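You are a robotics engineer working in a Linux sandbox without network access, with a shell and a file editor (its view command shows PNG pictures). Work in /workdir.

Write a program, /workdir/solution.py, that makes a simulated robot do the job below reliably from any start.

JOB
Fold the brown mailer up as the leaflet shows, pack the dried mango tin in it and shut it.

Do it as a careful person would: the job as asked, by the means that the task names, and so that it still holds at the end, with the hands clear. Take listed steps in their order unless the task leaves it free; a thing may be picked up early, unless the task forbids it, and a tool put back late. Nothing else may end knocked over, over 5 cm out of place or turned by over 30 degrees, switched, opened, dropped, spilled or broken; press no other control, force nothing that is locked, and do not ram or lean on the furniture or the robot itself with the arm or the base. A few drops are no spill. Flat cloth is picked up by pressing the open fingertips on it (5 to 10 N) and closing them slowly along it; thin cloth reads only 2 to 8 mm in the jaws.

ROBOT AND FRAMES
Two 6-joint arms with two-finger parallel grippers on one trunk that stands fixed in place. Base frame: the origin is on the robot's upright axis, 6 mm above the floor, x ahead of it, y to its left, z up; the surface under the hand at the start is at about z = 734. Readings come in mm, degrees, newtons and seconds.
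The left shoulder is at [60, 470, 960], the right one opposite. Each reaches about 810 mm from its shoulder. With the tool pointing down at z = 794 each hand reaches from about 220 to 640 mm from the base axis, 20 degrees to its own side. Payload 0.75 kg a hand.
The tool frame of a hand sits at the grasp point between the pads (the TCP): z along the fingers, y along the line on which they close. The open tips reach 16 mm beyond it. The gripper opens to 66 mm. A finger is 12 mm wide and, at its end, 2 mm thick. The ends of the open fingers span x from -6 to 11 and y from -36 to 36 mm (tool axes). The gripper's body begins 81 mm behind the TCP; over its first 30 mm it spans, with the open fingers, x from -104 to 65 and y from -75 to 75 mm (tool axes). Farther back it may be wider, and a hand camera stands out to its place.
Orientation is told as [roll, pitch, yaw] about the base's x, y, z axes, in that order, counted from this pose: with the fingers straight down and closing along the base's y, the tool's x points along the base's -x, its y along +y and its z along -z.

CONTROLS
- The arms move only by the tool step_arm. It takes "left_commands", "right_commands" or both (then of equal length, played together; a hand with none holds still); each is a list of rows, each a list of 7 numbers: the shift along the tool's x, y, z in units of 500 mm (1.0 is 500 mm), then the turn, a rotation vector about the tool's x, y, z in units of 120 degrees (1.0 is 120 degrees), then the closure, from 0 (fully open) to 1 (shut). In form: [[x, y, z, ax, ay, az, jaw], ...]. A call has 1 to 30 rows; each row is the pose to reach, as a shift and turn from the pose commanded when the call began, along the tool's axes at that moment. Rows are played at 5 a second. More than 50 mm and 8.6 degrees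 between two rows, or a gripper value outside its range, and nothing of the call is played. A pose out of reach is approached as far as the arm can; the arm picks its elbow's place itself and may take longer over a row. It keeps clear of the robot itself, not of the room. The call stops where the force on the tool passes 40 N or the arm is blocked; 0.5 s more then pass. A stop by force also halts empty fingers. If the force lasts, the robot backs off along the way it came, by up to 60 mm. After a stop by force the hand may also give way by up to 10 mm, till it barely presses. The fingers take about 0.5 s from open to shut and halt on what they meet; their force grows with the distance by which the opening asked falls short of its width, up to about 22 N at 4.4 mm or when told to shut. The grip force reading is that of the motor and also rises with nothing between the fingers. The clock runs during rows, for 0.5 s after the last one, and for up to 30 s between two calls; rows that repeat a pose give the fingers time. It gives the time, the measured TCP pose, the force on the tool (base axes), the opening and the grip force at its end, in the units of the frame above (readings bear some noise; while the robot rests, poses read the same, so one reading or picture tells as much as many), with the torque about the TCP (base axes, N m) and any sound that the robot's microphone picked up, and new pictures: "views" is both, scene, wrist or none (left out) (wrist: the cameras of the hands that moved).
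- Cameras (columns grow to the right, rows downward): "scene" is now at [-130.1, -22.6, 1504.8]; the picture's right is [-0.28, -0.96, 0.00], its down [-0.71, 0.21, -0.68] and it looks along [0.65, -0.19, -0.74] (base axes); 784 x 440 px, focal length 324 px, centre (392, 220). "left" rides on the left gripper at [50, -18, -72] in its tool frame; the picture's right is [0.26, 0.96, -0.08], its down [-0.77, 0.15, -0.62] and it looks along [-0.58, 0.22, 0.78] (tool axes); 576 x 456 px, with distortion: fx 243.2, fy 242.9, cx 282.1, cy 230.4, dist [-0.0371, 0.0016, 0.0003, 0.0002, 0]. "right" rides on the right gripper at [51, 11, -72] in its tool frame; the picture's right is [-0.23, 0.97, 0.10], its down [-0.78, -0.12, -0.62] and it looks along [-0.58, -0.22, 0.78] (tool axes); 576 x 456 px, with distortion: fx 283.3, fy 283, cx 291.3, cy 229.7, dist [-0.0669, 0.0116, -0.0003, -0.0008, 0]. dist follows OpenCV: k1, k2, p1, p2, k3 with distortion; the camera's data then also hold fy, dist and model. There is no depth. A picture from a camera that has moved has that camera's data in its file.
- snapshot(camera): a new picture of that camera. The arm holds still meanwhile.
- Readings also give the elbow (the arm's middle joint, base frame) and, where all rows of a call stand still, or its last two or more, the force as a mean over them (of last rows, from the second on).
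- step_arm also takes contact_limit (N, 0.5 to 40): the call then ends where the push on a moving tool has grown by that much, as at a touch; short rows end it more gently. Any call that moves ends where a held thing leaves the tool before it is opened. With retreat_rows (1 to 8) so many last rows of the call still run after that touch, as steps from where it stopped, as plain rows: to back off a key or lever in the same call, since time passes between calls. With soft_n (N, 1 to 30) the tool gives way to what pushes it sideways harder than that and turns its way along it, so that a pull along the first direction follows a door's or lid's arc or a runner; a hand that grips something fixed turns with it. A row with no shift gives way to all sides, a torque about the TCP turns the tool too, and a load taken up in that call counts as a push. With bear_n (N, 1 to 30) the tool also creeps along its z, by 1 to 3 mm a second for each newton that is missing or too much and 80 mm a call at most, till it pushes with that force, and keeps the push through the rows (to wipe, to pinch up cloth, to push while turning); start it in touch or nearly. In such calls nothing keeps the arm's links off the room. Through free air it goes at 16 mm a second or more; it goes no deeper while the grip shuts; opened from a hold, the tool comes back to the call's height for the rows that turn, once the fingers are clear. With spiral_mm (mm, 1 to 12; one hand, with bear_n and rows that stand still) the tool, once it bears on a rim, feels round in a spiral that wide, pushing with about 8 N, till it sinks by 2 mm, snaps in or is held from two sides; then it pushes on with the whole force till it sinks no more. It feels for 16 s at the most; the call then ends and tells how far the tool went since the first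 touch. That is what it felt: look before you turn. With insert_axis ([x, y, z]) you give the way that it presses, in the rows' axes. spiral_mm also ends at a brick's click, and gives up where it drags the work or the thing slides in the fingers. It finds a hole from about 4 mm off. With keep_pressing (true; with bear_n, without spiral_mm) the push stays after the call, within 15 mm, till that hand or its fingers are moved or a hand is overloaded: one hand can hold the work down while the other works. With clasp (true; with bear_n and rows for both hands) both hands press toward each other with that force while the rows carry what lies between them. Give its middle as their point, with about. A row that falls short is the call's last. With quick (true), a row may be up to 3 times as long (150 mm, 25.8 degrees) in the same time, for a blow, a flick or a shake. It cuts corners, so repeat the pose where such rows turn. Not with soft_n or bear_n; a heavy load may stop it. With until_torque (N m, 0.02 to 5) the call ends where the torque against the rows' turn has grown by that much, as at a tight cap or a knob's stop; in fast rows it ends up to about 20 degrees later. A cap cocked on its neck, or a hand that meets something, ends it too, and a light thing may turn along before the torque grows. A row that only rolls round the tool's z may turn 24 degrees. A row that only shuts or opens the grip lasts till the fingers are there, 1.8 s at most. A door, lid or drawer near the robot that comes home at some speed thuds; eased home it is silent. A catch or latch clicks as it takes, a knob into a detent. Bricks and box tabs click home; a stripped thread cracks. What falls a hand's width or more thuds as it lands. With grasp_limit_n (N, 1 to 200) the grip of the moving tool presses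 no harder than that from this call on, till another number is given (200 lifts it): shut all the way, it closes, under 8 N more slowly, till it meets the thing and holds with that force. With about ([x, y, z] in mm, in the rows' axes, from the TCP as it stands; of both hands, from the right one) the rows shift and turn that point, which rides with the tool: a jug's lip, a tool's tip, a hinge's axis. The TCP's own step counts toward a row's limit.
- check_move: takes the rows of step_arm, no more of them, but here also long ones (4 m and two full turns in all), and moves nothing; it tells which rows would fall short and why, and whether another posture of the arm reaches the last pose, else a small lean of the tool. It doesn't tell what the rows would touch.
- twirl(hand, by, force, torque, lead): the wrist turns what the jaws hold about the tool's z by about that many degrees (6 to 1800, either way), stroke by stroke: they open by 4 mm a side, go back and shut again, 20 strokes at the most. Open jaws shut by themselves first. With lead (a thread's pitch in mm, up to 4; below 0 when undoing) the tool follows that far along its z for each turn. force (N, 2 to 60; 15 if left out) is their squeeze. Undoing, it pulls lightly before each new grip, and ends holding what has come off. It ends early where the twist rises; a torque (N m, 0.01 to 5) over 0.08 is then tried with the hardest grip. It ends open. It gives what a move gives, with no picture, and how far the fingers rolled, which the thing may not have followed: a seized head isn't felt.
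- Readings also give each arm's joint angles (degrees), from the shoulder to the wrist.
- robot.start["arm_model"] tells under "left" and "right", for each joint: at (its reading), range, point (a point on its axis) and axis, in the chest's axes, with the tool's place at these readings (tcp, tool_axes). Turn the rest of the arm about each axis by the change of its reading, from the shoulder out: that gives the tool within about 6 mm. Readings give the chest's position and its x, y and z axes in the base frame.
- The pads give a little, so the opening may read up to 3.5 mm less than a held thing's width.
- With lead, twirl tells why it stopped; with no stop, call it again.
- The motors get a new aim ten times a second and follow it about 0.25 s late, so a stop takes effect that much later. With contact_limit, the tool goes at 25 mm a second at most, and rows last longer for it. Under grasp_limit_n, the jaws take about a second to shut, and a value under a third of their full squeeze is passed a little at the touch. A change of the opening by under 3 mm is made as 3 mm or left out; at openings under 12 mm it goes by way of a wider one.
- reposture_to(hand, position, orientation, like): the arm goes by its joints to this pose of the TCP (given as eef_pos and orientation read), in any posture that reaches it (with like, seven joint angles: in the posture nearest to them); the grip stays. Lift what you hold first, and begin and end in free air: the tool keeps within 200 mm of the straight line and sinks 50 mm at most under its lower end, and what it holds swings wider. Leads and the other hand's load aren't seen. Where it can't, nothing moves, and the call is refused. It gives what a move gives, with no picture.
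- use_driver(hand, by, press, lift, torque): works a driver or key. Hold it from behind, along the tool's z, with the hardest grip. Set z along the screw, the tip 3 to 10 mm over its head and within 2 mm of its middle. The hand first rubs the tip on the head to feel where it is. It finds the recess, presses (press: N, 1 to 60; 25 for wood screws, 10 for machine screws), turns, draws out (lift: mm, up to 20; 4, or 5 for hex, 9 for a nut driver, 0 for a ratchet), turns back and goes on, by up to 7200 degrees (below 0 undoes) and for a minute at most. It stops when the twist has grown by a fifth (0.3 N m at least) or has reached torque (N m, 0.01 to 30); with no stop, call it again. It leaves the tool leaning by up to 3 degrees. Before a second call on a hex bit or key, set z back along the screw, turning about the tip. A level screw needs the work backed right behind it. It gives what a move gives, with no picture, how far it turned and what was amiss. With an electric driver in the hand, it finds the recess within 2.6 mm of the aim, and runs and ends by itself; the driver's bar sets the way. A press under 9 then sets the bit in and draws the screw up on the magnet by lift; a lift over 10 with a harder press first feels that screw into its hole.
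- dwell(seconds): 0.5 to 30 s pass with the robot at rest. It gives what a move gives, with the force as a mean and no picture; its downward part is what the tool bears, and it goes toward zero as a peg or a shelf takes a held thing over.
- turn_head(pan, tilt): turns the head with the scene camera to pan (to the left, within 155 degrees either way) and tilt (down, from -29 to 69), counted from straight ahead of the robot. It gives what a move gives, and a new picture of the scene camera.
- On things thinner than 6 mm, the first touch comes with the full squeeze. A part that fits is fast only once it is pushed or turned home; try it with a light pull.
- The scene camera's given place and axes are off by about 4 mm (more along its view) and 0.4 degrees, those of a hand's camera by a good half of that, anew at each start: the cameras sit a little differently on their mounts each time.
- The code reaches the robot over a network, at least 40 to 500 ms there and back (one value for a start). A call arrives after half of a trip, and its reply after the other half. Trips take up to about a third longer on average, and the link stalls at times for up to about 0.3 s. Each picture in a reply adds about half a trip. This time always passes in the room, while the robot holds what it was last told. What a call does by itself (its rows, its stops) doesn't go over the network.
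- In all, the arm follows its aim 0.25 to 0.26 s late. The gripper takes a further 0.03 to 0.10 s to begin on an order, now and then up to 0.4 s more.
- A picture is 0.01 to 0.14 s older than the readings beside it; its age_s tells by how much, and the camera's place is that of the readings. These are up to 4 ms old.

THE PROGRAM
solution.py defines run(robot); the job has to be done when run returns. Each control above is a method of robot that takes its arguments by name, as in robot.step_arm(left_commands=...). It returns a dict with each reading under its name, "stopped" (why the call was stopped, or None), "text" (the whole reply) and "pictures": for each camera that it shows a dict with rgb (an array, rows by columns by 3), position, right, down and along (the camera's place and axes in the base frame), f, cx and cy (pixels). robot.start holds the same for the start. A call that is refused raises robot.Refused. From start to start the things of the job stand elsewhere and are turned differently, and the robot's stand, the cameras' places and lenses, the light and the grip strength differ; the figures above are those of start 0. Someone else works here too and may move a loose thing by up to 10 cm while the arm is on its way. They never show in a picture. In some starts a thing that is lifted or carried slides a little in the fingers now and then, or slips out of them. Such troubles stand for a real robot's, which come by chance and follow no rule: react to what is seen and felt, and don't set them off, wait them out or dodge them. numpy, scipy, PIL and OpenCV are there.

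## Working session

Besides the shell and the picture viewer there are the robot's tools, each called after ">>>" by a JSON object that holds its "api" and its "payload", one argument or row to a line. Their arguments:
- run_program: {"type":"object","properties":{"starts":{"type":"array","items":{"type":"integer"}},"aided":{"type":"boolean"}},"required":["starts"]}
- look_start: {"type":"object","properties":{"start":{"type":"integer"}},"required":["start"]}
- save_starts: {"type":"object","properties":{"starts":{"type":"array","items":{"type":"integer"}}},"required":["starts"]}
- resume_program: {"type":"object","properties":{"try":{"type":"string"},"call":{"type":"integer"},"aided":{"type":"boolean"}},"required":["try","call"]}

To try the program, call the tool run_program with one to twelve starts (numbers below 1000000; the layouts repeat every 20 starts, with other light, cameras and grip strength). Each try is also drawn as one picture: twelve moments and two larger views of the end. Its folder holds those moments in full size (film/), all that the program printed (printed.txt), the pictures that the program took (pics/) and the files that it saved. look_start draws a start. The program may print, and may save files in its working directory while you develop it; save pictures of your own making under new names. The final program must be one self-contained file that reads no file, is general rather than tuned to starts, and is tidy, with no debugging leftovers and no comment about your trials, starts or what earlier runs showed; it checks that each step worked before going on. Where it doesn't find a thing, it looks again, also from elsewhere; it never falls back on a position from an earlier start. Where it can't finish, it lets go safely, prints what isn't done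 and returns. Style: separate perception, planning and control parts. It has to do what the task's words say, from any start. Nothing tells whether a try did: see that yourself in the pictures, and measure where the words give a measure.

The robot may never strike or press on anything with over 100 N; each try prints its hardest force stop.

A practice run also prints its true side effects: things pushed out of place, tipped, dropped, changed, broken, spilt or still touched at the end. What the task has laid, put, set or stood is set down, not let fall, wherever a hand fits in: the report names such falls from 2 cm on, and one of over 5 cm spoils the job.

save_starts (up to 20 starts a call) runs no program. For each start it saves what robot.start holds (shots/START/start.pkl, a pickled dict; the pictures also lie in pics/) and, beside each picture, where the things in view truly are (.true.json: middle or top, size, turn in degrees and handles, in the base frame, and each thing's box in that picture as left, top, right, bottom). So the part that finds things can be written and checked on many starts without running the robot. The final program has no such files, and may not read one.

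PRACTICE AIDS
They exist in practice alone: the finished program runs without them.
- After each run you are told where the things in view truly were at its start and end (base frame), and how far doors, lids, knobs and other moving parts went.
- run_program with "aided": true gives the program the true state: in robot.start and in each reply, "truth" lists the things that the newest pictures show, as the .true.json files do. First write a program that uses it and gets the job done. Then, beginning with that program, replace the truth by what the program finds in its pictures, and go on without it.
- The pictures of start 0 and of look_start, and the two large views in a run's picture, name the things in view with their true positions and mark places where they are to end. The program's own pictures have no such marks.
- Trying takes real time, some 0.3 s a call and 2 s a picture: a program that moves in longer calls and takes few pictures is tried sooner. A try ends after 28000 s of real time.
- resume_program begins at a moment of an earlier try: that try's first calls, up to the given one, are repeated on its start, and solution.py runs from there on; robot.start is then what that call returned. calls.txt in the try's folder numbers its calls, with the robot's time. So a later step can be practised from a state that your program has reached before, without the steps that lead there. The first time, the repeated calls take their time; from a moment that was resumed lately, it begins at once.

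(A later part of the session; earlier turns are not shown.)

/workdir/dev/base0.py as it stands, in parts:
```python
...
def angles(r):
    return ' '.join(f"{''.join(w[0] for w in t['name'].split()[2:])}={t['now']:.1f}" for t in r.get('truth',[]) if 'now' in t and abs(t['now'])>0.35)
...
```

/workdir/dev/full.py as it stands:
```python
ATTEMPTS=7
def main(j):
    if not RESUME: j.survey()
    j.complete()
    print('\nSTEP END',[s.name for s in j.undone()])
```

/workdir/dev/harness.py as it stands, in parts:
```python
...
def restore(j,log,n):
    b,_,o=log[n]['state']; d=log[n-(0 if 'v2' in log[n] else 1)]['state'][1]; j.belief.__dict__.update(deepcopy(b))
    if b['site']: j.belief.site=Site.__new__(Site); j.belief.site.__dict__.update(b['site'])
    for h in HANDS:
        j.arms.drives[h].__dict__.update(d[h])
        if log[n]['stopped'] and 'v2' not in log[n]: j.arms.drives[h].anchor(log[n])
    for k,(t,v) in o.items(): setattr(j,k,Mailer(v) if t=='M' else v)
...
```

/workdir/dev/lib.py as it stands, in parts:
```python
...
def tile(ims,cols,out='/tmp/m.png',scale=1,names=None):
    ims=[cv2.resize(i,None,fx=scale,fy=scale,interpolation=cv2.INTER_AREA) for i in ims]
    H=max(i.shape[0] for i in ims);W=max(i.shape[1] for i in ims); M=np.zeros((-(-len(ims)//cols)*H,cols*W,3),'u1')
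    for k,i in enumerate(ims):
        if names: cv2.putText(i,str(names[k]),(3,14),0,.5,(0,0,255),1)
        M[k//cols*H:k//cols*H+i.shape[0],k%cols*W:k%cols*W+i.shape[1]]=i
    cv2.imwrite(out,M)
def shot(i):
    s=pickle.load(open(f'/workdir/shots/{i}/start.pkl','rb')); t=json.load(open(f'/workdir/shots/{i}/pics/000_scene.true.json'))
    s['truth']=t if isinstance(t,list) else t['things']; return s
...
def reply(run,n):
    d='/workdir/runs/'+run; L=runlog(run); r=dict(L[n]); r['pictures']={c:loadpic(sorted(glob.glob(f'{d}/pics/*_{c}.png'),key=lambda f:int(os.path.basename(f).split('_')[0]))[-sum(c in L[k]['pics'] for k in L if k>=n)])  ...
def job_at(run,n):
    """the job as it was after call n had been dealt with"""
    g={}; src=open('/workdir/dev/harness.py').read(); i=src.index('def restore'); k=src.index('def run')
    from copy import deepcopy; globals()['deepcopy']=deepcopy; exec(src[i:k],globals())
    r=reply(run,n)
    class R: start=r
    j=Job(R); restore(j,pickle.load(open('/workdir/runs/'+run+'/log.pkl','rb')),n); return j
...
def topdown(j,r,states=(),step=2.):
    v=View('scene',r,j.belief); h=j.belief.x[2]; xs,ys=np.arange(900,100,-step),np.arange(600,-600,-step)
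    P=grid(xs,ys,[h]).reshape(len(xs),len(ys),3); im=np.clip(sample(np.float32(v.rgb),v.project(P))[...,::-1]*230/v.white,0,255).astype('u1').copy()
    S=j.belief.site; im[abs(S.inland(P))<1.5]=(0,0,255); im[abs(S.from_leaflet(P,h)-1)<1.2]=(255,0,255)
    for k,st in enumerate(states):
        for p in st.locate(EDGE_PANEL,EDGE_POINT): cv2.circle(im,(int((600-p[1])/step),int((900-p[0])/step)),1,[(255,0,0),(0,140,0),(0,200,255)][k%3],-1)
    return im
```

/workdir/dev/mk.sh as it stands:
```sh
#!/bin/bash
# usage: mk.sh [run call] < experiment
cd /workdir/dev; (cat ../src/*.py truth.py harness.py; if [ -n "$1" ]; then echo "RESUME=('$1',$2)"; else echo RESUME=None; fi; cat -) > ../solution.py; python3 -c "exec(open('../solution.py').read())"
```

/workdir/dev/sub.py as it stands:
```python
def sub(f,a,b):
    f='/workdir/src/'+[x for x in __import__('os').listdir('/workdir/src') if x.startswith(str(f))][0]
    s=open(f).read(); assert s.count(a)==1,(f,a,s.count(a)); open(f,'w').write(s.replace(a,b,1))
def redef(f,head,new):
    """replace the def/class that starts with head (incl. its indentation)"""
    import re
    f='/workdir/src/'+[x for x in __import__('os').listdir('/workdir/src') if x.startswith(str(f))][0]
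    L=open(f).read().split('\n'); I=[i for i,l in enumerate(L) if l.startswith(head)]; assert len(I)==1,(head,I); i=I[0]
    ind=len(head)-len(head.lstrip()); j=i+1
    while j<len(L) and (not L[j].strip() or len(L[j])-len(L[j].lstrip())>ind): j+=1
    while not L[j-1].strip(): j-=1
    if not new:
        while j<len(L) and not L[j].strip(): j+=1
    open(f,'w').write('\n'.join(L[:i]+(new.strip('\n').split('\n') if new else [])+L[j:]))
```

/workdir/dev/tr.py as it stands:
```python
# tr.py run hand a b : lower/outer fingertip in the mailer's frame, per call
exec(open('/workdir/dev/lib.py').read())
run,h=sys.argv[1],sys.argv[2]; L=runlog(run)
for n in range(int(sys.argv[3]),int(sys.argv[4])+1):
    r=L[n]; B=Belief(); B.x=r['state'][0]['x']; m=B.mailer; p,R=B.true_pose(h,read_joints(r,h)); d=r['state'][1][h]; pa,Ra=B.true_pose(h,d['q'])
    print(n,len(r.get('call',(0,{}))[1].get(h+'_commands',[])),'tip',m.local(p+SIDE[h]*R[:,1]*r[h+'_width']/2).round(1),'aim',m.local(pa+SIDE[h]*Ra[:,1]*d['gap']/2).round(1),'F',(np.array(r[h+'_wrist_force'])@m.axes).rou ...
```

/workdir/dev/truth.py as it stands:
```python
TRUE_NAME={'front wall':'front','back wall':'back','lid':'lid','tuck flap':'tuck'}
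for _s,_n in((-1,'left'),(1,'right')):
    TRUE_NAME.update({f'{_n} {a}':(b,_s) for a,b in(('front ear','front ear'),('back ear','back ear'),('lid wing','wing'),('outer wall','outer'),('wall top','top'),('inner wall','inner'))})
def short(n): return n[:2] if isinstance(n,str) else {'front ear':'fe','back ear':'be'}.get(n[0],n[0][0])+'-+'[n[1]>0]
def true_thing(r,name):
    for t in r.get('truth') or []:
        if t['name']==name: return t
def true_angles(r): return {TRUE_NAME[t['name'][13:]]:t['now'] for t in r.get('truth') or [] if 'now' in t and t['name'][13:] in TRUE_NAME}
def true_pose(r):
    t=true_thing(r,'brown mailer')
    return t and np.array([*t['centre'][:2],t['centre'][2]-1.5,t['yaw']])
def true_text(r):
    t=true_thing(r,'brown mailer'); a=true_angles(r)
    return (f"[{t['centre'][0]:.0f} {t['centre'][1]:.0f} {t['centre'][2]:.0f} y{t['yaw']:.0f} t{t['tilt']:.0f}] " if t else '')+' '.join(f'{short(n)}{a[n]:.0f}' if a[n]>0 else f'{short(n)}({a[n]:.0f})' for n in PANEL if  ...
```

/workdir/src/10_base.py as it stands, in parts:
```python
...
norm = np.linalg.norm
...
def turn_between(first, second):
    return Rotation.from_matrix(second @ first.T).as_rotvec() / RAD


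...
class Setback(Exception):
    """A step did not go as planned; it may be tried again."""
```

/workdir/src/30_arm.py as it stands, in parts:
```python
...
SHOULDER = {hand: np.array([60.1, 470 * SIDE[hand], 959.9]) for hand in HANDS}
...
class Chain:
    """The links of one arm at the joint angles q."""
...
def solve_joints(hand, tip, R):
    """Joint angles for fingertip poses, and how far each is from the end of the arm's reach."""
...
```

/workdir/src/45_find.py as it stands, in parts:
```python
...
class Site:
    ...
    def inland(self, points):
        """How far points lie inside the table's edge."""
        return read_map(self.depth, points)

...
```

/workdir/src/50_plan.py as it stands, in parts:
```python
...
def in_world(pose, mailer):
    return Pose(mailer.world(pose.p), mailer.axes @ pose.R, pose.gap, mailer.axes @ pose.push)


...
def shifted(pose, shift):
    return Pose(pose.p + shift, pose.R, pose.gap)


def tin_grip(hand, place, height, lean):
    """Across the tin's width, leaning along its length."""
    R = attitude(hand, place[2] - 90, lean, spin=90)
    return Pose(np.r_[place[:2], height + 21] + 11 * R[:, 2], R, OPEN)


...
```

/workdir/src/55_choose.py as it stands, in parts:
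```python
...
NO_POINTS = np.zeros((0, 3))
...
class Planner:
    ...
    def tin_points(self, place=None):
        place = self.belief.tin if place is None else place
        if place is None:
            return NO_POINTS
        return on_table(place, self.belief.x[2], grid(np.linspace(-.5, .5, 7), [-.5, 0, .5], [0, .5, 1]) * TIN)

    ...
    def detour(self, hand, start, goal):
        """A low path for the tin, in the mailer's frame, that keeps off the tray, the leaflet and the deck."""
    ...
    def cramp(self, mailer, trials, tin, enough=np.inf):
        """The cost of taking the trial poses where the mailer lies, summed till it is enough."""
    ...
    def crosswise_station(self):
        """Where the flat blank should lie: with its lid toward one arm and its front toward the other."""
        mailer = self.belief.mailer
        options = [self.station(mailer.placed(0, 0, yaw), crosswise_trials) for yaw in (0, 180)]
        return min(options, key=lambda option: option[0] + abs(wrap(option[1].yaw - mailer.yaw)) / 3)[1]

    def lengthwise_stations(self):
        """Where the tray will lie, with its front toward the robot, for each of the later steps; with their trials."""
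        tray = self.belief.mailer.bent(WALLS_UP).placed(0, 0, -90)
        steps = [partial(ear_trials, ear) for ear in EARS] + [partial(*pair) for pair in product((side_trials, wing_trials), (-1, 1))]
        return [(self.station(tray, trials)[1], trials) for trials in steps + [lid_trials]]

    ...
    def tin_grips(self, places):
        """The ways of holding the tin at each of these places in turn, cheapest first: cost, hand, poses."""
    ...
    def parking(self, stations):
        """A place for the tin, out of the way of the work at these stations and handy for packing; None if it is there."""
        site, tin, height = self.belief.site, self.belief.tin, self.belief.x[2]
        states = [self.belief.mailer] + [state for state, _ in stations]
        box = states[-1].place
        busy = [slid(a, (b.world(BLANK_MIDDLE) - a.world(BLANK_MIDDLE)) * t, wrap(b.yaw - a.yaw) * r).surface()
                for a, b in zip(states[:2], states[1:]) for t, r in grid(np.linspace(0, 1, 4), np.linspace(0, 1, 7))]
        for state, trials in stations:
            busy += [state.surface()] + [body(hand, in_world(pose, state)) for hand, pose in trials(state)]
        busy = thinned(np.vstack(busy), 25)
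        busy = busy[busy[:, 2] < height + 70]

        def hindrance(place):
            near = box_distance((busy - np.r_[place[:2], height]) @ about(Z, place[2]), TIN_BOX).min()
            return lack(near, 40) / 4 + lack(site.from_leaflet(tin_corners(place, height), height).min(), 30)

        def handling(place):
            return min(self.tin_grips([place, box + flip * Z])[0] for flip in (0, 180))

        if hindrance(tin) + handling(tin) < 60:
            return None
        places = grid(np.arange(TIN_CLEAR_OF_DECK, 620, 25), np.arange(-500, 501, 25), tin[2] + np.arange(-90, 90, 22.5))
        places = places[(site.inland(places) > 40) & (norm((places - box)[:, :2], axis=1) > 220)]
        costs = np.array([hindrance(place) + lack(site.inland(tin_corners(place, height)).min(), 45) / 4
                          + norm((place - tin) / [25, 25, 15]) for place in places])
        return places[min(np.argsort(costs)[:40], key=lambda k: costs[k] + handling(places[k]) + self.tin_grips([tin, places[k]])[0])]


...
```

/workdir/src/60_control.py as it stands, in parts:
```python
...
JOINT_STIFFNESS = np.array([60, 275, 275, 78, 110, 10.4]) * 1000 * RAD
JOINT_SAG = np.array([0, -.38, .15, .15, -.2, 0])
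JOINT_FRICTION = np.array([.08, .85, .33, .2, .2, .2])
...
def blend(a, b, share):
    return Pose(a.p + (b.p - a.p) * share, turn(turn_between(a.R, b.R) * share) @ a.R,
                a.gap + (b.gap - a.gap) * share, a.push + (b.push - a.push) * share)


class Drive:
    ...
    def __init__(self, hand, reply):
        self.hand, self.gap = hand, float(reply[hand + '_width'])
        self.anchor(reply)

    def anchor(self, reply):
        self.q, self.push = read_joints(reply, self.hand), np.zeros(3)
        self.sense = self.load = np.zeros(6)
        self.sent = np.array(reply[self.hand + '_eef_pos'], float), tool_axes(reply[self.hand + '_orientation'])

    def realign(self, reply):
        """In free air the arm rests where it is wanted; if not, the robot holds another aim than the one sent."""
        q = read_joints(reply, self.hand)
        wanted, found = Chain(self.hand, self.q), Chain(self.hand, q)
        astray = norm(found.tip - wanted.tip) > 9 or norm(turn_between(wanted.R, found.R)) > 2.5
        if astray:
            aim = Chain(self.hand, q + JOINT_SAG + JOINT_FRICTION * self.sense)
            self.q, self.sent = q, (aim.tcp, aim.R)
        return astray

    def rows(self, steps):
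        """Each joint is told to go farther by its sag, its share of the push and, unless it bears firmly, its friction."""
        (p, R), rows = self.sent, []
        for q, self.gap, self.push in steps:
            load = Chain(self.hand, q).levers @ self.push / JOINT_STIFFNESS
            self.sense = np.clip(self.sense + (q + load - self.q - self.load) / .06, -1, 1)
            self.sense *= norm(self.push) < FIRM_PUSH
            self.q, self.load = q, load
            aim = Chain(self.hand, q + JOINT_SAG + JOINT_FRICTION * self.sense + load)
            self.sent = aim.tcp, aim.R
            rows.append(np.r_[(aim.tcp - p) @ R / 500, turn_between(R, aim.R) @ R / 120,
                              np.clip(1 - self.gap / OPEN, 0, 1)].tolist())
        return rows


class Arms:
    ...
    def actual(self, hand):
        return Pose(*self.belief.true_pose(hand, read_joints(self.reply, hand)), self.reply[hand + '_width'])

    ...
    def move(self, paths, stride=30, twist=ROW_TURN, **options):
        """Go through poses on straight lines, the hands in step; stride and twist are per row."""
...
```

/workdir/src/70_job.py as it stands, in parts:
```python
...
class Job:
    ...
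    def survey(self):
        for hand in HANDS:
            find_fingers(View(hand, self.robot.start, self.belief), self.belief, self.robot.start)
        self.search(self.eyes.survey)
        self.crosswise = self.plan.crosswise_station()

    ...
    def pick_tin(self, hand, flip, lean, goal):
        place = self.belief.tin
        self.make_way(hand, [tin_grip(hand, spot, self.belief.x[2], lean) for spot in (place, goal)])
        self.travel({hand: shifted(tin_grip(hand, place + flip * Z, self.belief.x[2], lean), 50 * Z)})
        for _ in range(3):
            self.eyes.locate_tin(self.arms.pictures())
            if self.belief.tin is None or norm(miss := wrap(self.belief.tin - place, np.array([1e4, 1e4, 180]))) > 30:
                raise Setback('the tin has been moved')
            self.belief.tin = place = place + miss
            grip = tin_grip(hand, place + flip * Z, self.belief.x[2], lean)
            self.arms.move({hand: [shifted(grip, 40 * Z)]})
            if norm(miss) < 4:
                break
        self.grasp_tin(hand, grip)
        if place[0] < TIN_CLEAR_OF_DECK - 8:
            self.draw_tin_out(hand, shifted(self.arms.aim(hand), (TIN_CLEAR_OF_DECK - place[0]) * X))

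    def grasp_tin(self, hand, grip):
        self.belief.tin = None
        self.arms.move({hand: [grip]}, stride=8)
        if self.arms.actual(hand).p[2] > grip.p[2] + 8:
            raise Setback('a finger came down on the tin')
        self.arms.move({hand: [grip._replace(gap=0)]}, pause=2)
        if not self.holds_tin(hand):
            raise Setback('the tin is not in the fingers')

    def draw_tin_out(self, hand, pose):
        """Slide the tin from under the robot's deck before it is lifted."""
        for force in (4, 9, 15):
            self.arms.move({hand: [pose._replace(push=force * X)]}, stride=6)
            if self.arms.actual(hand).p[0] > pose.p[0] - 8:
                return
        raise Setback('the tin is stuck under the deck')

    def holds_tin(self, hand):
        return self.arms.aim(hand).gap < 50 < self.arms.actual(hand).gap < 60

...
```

```bash
cd /workdir && cat > /tmp/e.py <<'E'
exec(open('/workdir/dev/sub.py').read())
sub(60,'JOINT_SAG = np.array([0, -.38, .15, .15, -.2, 0])','JOINT_SAG = np.array([0, -1.18, -.12, 0, 0, 0])')
sub(60,'''float(reply[hand + '_width'])
        self.anchor(reply)
''','''float(reply[hand + '_width'])
        self.anchor(reply)
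        self.assume(self.q + .8 * JOINT_SAG)

    def assume(self, q):
        """Note that the robot's own aim is the pose of these joint angles."""
        chain = Chain(self.hand, q)
        self.sent = chain.tcp, chain.R
''')
sub(60,'''            aim = Chain(self.hand, q + JOINT_SAG + JOINT_FRICTION * self.sense)
            self.q, self.sent = q, (aim.tcp, aim.R)
''','''            self.q = q
            self.assume(q + JOINT_SAG + JOINT_FRICTION * self.sense)
''')
sub(60,'''            aim = Chain(self.hand, q + JOINT_SAG + JOINT_FRICTION * self.sense + load)
            self.sent = aim.tcp, aim.R
            rows.append(np.r_[(aim.tcp - p) @ R / 500, turn_between(R, aim.R) @ R / 120,
''','''            self.assume(q + JOINT_SAG + JOINT_FRICTION * self.sense + load)
            rows.append(np.r_[(self.sent[0] - p) @ R / 500, turn_between(R, self.sent[1]) @ R / 120,
''')
redef(70,'    def grasp_tin','''    def grasp_tin(self, hand, grip):
        """Centre the open jaws just over the tin, which they clear by little; come down and shut them."""
        self.belief.tin, aim, across = None, grip, grip.R[:, 1]
        for height in (38, 36, 34, 32):
            self.arms.move({hand: [shifted(aim, -height * grip.R[:, 2])]}, stride=6)
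            lag = (self.arms.actual(hand).p - grip.p) @ across
            aim = shifted(aim, -.8 * lag * across)
            if abs(lag) < 1.2:
                break
        self.arms.move({hand: [aim]}, stride=6)
        if self.arms.actual(hand).p[2] > grip.p[2] + 8:
            raise Setback('a finger came down on the tin')
        self.arms.move({hand: [aim._replace(gap=0)]}, pause=2)
        if not self.holds_tin(hand):
            raise Setback('the tin is not in the fingers')
''')
sub(70,'''self.belief.x[2], lean), 50 * Z)})
        for _ in range(3):''','''self.belief.x[2], lean), 60 * Z)})
        for height in (54, 49, 44):''')
sub(70,'self.arms.move({hand: [shifted(grip, 40 * Z)]})','self.arms.move({hand: [shifted(grip, height * Z)]})')
s=open('/workdir/dev/harness.py').read()
s=s.replace("""        if log[n]['stopped'] and 'v2' not in log[n]""","""        if 'v3' not in log[n]: dr=j.arms.drives[h]; dr.assume(dr.q+JOINT_SAG+JOINT_FRICTION*dr.sense+dr.load)
        if log[n]['stopped'] and 'v2' not in log[n]""").replace("'v2':1,","'v2':1,'v3':1,")
open('/workdir/dev/harness.py','w').write(s)
E
python3 /tmp/e.py; cat > /tmp/a.py <<'E'
exec(open('/workdir/dev/lib.py').read())
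j=job_at('109_start37',3); P=j.plan
print(j.belief.tin)
place=P.parking([(j.crosswise, crosswise_trials)] + P.lengthwise_stations()); print(place)
c,hand,flip,lean=P.tin_grips([j.belief.tin,place]); print(c,hand,flip,lean)
g=tin_grip(hand,j.belief.tin+flip*Z,j.belief.x[2],lean); d=tin_grip(hand,place+flip*Z,j.belief.x[2],lean)
W=[in_world(p,j.mailer) for p in P.detour(hand,shifted(g,16*Z),shifted(d,16*Z))]
for a,b in zip(W,W[1:]):
    for s in np.linspace(0,1,6): p=blend(a,b,s); print(p.p,solve_joints(hand,p.p,p.R))
tile([topdown(j,reply('109_start37',3),[j.crosswise])],1)
E
python3 /tmp/a.py; python3 dev/tr.py 109_start37 right 4 11 | cut -c1-100
```

```text
[ 603.7  -201.     21.06]
[259.   375.    43.56]
41842.94100576606 right 0 30
[ 608.83 -199.02  758.29] (array([27.36, 47.37, 77.54, -7.35, 25.42, 12.1 ]), np.float64(98.41861388403856))
[ 556.25 -165.24  758.29] (array([ 33.37,  42.81,  86.97, -13.99,  21.17,  21.81]), np.float64(127.33107641393593))
[ 503.66 -131.46  758.29] (array([ 40.06,  39.55,  93.77, -22.78,  18.86,  34.29]), np.float64(150.20034661954776))
[451.08 -97.68 758.29] (array([ 47.33,  37.41,  98.24, -31.9 ,  18.43,  47.63]), np.float64(166.11887164049296))
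[398.49 -63.9  758.29] (array([ 55.01,  36.34, 100.48, -38.83,  19.66,  59.11]), np.float64(174.35085040550564))
[345.91 -30.12 758.29] (array([ 62.83,  36.33, 100.51, -42.39,  22.13,  67.26]), np.float64(174.48714815010834))
[345.91 -30.12 758.29] (array([ 62.83,  36.33, 100.51, -42.39,  22.13,  67.26]), np.float64(174.48714815010834))
[329.32  51.66 758.29] (array([ 68.43,  45.64,  81.12, -32.03,  31.7 ,  58.2 ]), np.float64(108.98155058585695))
[312.74 133.45 758.29] (array([ 72.69,  59.33,  53.03, -24.37,  45.24,  49.75]), np.float64(39.71509649622783))
[296.15 215.23 758.29] (array([ 75.99,  79.83,  11.31, -19.3 ,  65.37,  41.37]), np.float64(-32.117652593192474))
[279.57 297.01 758.29] (array([ 78.61,  79.71,  11.31, -19.43,  65.6 ,  41.71]), np.float64(-105.76866225364813))
[262.99 378.79 758.29] (array([ 80.73,  79.61,  11.31, -19.37,  65.65,  41.54]), np.float64(-180.75549023307417))
4 0 tip [ 448.5 -171.3  248.3] aim [ 449.  -171.9  245.3] F [-1.  4.  2.] q5 76 [355 99 731 y-75 t0]
5 14 tip [380.6 170.   57.2] aim [382.8 173.1  61.5] F [ 2. -7.  3.] q5 30 [355 99 731 y-75 t0] 
6 1 tip [380.5 171.9  58.1] aim [383.  173.1  61.4] F [ 2. -8.  1.] q5 30 [355 99 731 y-75 t0] 
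7 1 tip [379.8 170.2  50.5] aim [381.9 169.3  51.5] F [0. 2. 3.] q5 29 [355 99 731 y-75 t0] 
8 5 tip [379.6 168.1   8.9] aim [381.9 169.3  11.5] F [ 2. -6.  2.] q5 25 [355 99 731 y-75 t0] 
9 6 tip [373.8 168.8   9.7] aim [349.1 166.2  11.5] F [ 2. -7.  2.] q5 24 [355 99 731 y-75 t0] 
10 10 tip [380.9 145.5  66. ] aim [382.5 144.6  68. ] F [-3.  8. -5.] q5 27 [355 99 731 y-75 t0] 
11 13 tip [225.4   3.8 174.3] aim [225.5   1.9 172.3] F [-3.  8. -1.] q5 52 [355 99 731 y-75 t0] 
```

View /tmp/m.png

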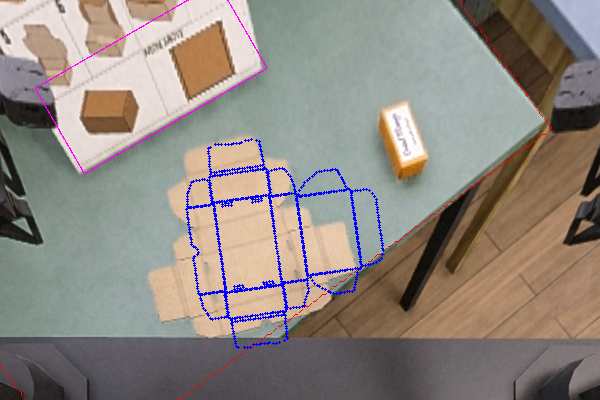

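```bash
cd /workdir && cat > /tmp/e.py <<'E'
exec(open('/workdir/dev/sub.py').read())
sub(55,'''        if hindrance(tin) + handling(tin) < 60:
            return None
        places =''','''        least, best = hindrance(tin) + handling(tin) - 50, None
        places =''')
sub(55,'''        places = places[(site.inland(places) > 40) & (norm((places - box)[:, :2], axis=1) > 220)]
''','''        stretch = np.min([np.maximum(norm((places - at)[:, :2], axis=1), norm((tin - at)[:2])) for at in SHOULDER.values()], 0)
        places = places[(site.inland(places) > 40) & (norm((places - box)[:, :2], axis=1) > 220) & (stretch <= max(stretch.min(), 650))]
''')
sub(55,'''        return places[min(np.argsort(costs)[:40], key=lambda k: costs[k] + handling(places[k]) + self.tin_grips([tin, places[k]])[0])]
''','''        for k in np.argsort(costs)[:150]:
            if costs[k] < least and (cost := costs[k] + handling(places[k]) + self.tin_grips([tin, places[k]])[0]) < least:
                least, best = cost, places[k]
        return best
''')
E
python3 /tmp/e.py; cat dev/maps.py; cat dev/variants.py
```

```text
exec(open('/workdir/dev/lib.py').read())
for s in map(int,sys.argv[1:]):
    run=[d for d in sorted(glob.glob(f'/workdir/runs/*_start{s}')) if os.path.exists(d+'/log.pkl') and os.path.getsize(d+'/log.pkl')>0 and d>'/workdir/runs/070' and 3 in runlog(d.split('/')[-1]) and runlog(d.split('/')[-1])[3]['time']<20][-1].split('/')[-1]
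    j=job_at(run,3); t=time.time(); m=j.mailer; P=j.plan
    a=j.crosswise=P.crosswise_station(); S=P.lengthwise_stations(); b=S[0][0]
    I=lambda st:','.join(str(int(round(x))) for x in st.state[[0,1,3]])
    place=P.parking([(a,crosswise_trials)]+S)
    print(s,'park',None if place is None else (np.int32(place).tolist(),[x if isinstance(x,str) else int(x) for x in P.tin_grips([j.belief.tin,place])]),I(a),int(P.cramp(a,crosswise_trials(a),NO_POINTS)),end=' | ')
    if place is not None: j.belief.tin=place
    for k in range(7):
        if j.blank_lies_straight(): break
        sp,st=P.drag(a); j.belief.x[:N_MAILER]=st[-1].state; print('/'.join(f'{v[0]:.0f},{v[1]:.0f}' for v in sp.values())+'>'+I(st[-1]),end=' ')
    print('\n    ',I(b),end=' ')
    j.belief.x[:N_MAILER]=b.state
    for name,tr in [(short(e),partial(ear_trials,e)) for e in EARS]+[('S-',partial(side_trials,-1)),('S+',partial(side_trials,1)),('W-',partial(wing_trials,-1)),('W+',partial(wing_trials,1)),('L',lid_trials)]:
        if name=='S-': j.belief.x[:N_MAILER]=j.mailer.bent(dict.fromkeys(EARS,88)).state
        if name=='W-': j.belief.x[:N_MAILER]=j.mailer.bent({**locked_side(1),**locked_side(-1),'lid':-20}).state
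        g=P.roomier_station(tr)
        if g: j.belief.x[:N_MAILER]=g.state; print('->',I(g),end=' ')
        print(name+str(int(P.cramp(j.mailer,tr(j.mailer),P.tin_points()))),end=' ')
    print(f'{time.time()-t:.0f}s')
exec(open('/workdir/dev/lib.py').read())
V={}
for i in sorted(map(int,os.listdir('shots'))):
    T={}
    for f in glob.glob(f'shots/{i}/pics/*.true.json'):
        t=json.load(open(f)); t=t if isinstance(t,list) else t['things']
        T.update({x['name']:x for x in t})
    m=T.get('brown mailer'); t=T.get('dried mango tin')
    key=(i%20,)+tuple(int(round(v/4)*4) for v in (m['centre'][:2]+[m['yaw']] if m else []))
    V.setdefault(key,[t and [int(v) for v in t['centre'][:2]+[t['yaw']]]]).append(f"{i}:{m and int(m['foot_top_z'][0])}")
for k in sorted(V): print(k,*V[k])
```

```bash
cd /workdir && python3 dev/maps.py 37 77 40 | cut -c1-220; cat > dev/parks.py <<'E'
exec(open('/workdir/dev/lib.py').read())
for s in map(int,sys.argv[1:]):
    r=shot(s)
    class R: start=r
    j=Job(R); P=j.plan; t=time.time()
    try: j.eyes.survey(r)
    except Setback as e: print(s,e); continue
    if j.belief.tin is None: print(s,'no tin'); continue
    a=j.crosswise=P.crosswise_station(); S=P.lengthwise_stations(); box=S[-1][0].place
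    place=P.parking([(a,crosswise_trials)]+S); tin=j.belief.tin
    g=P.tin_grips([tin,place]) if place is not None else (0,)
    if place is not None: j.belief.tin=place
    h=min(P.tin_grips([j.belief.tin,box+f*Z]) for f in (0,180))
    c=max(P.cramp(st,tr(st),P.tin_points())-P.cramp(st,tr(st),NO_POINTS) for st,tr in [(a,crosswise_trials)]+S)
    print(s,np.int32(tin),None if place is None else np.int32(place),'grip',int(g[0]),'pack',int(h[0]),'hinder',int(c),f'{time.time()-t:.0f}s','<<<'*int(max(g[0],h[0],c)>40),flush=True)
E
dev/mk.sh < dev/full.py; (OMP_NUM_THREADS=1 python3 dev/parks.py $(seq 0 49) > /tmp/p0.txt 2>&1 &) ; (OMP_NUM_THREADS=1 python3 dev/parks.py $(seq 50 99) > /tmp/p1.txt 2>&1 &)
```

```text
37 park ([609, -325, -46], [4, 'right', 0, 10]) 412,104,188 15 | -112,-30/112,81>410,117,-140 0,-84/112,81>412,104,-172 
     435,0,-90 fe+5 be+5 fe-5 -> 421,-8,-82 be-7 S-6 S+6 W-5 W+5 -> 406,48,-98 L11 8s
77 park ([559, 500, 41], [61, 'left', 0, 10]) 375,-65,0 6 | -60,30>353,-132,-120 -112,-30/112,81>355,-191,-55 -112,81/0,-84>388,-190,0 -98,165/112,-81>375,-65,0 
     405,0,-90 fe+1 be+0 fe-1 -> 360,0,-90 be-1 S-1 S+1 W-1 W+1 L1 12s
40 park ([509, -350, 21], [0, 'right', 0, 0]) 375,-65,0 0 | 98,165/0,-84>350,-65,0 
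     405,0,-90 fe+0 be+0 fe-0 be-0 S-0 S+0 W-3 W+0 L3 8s
```

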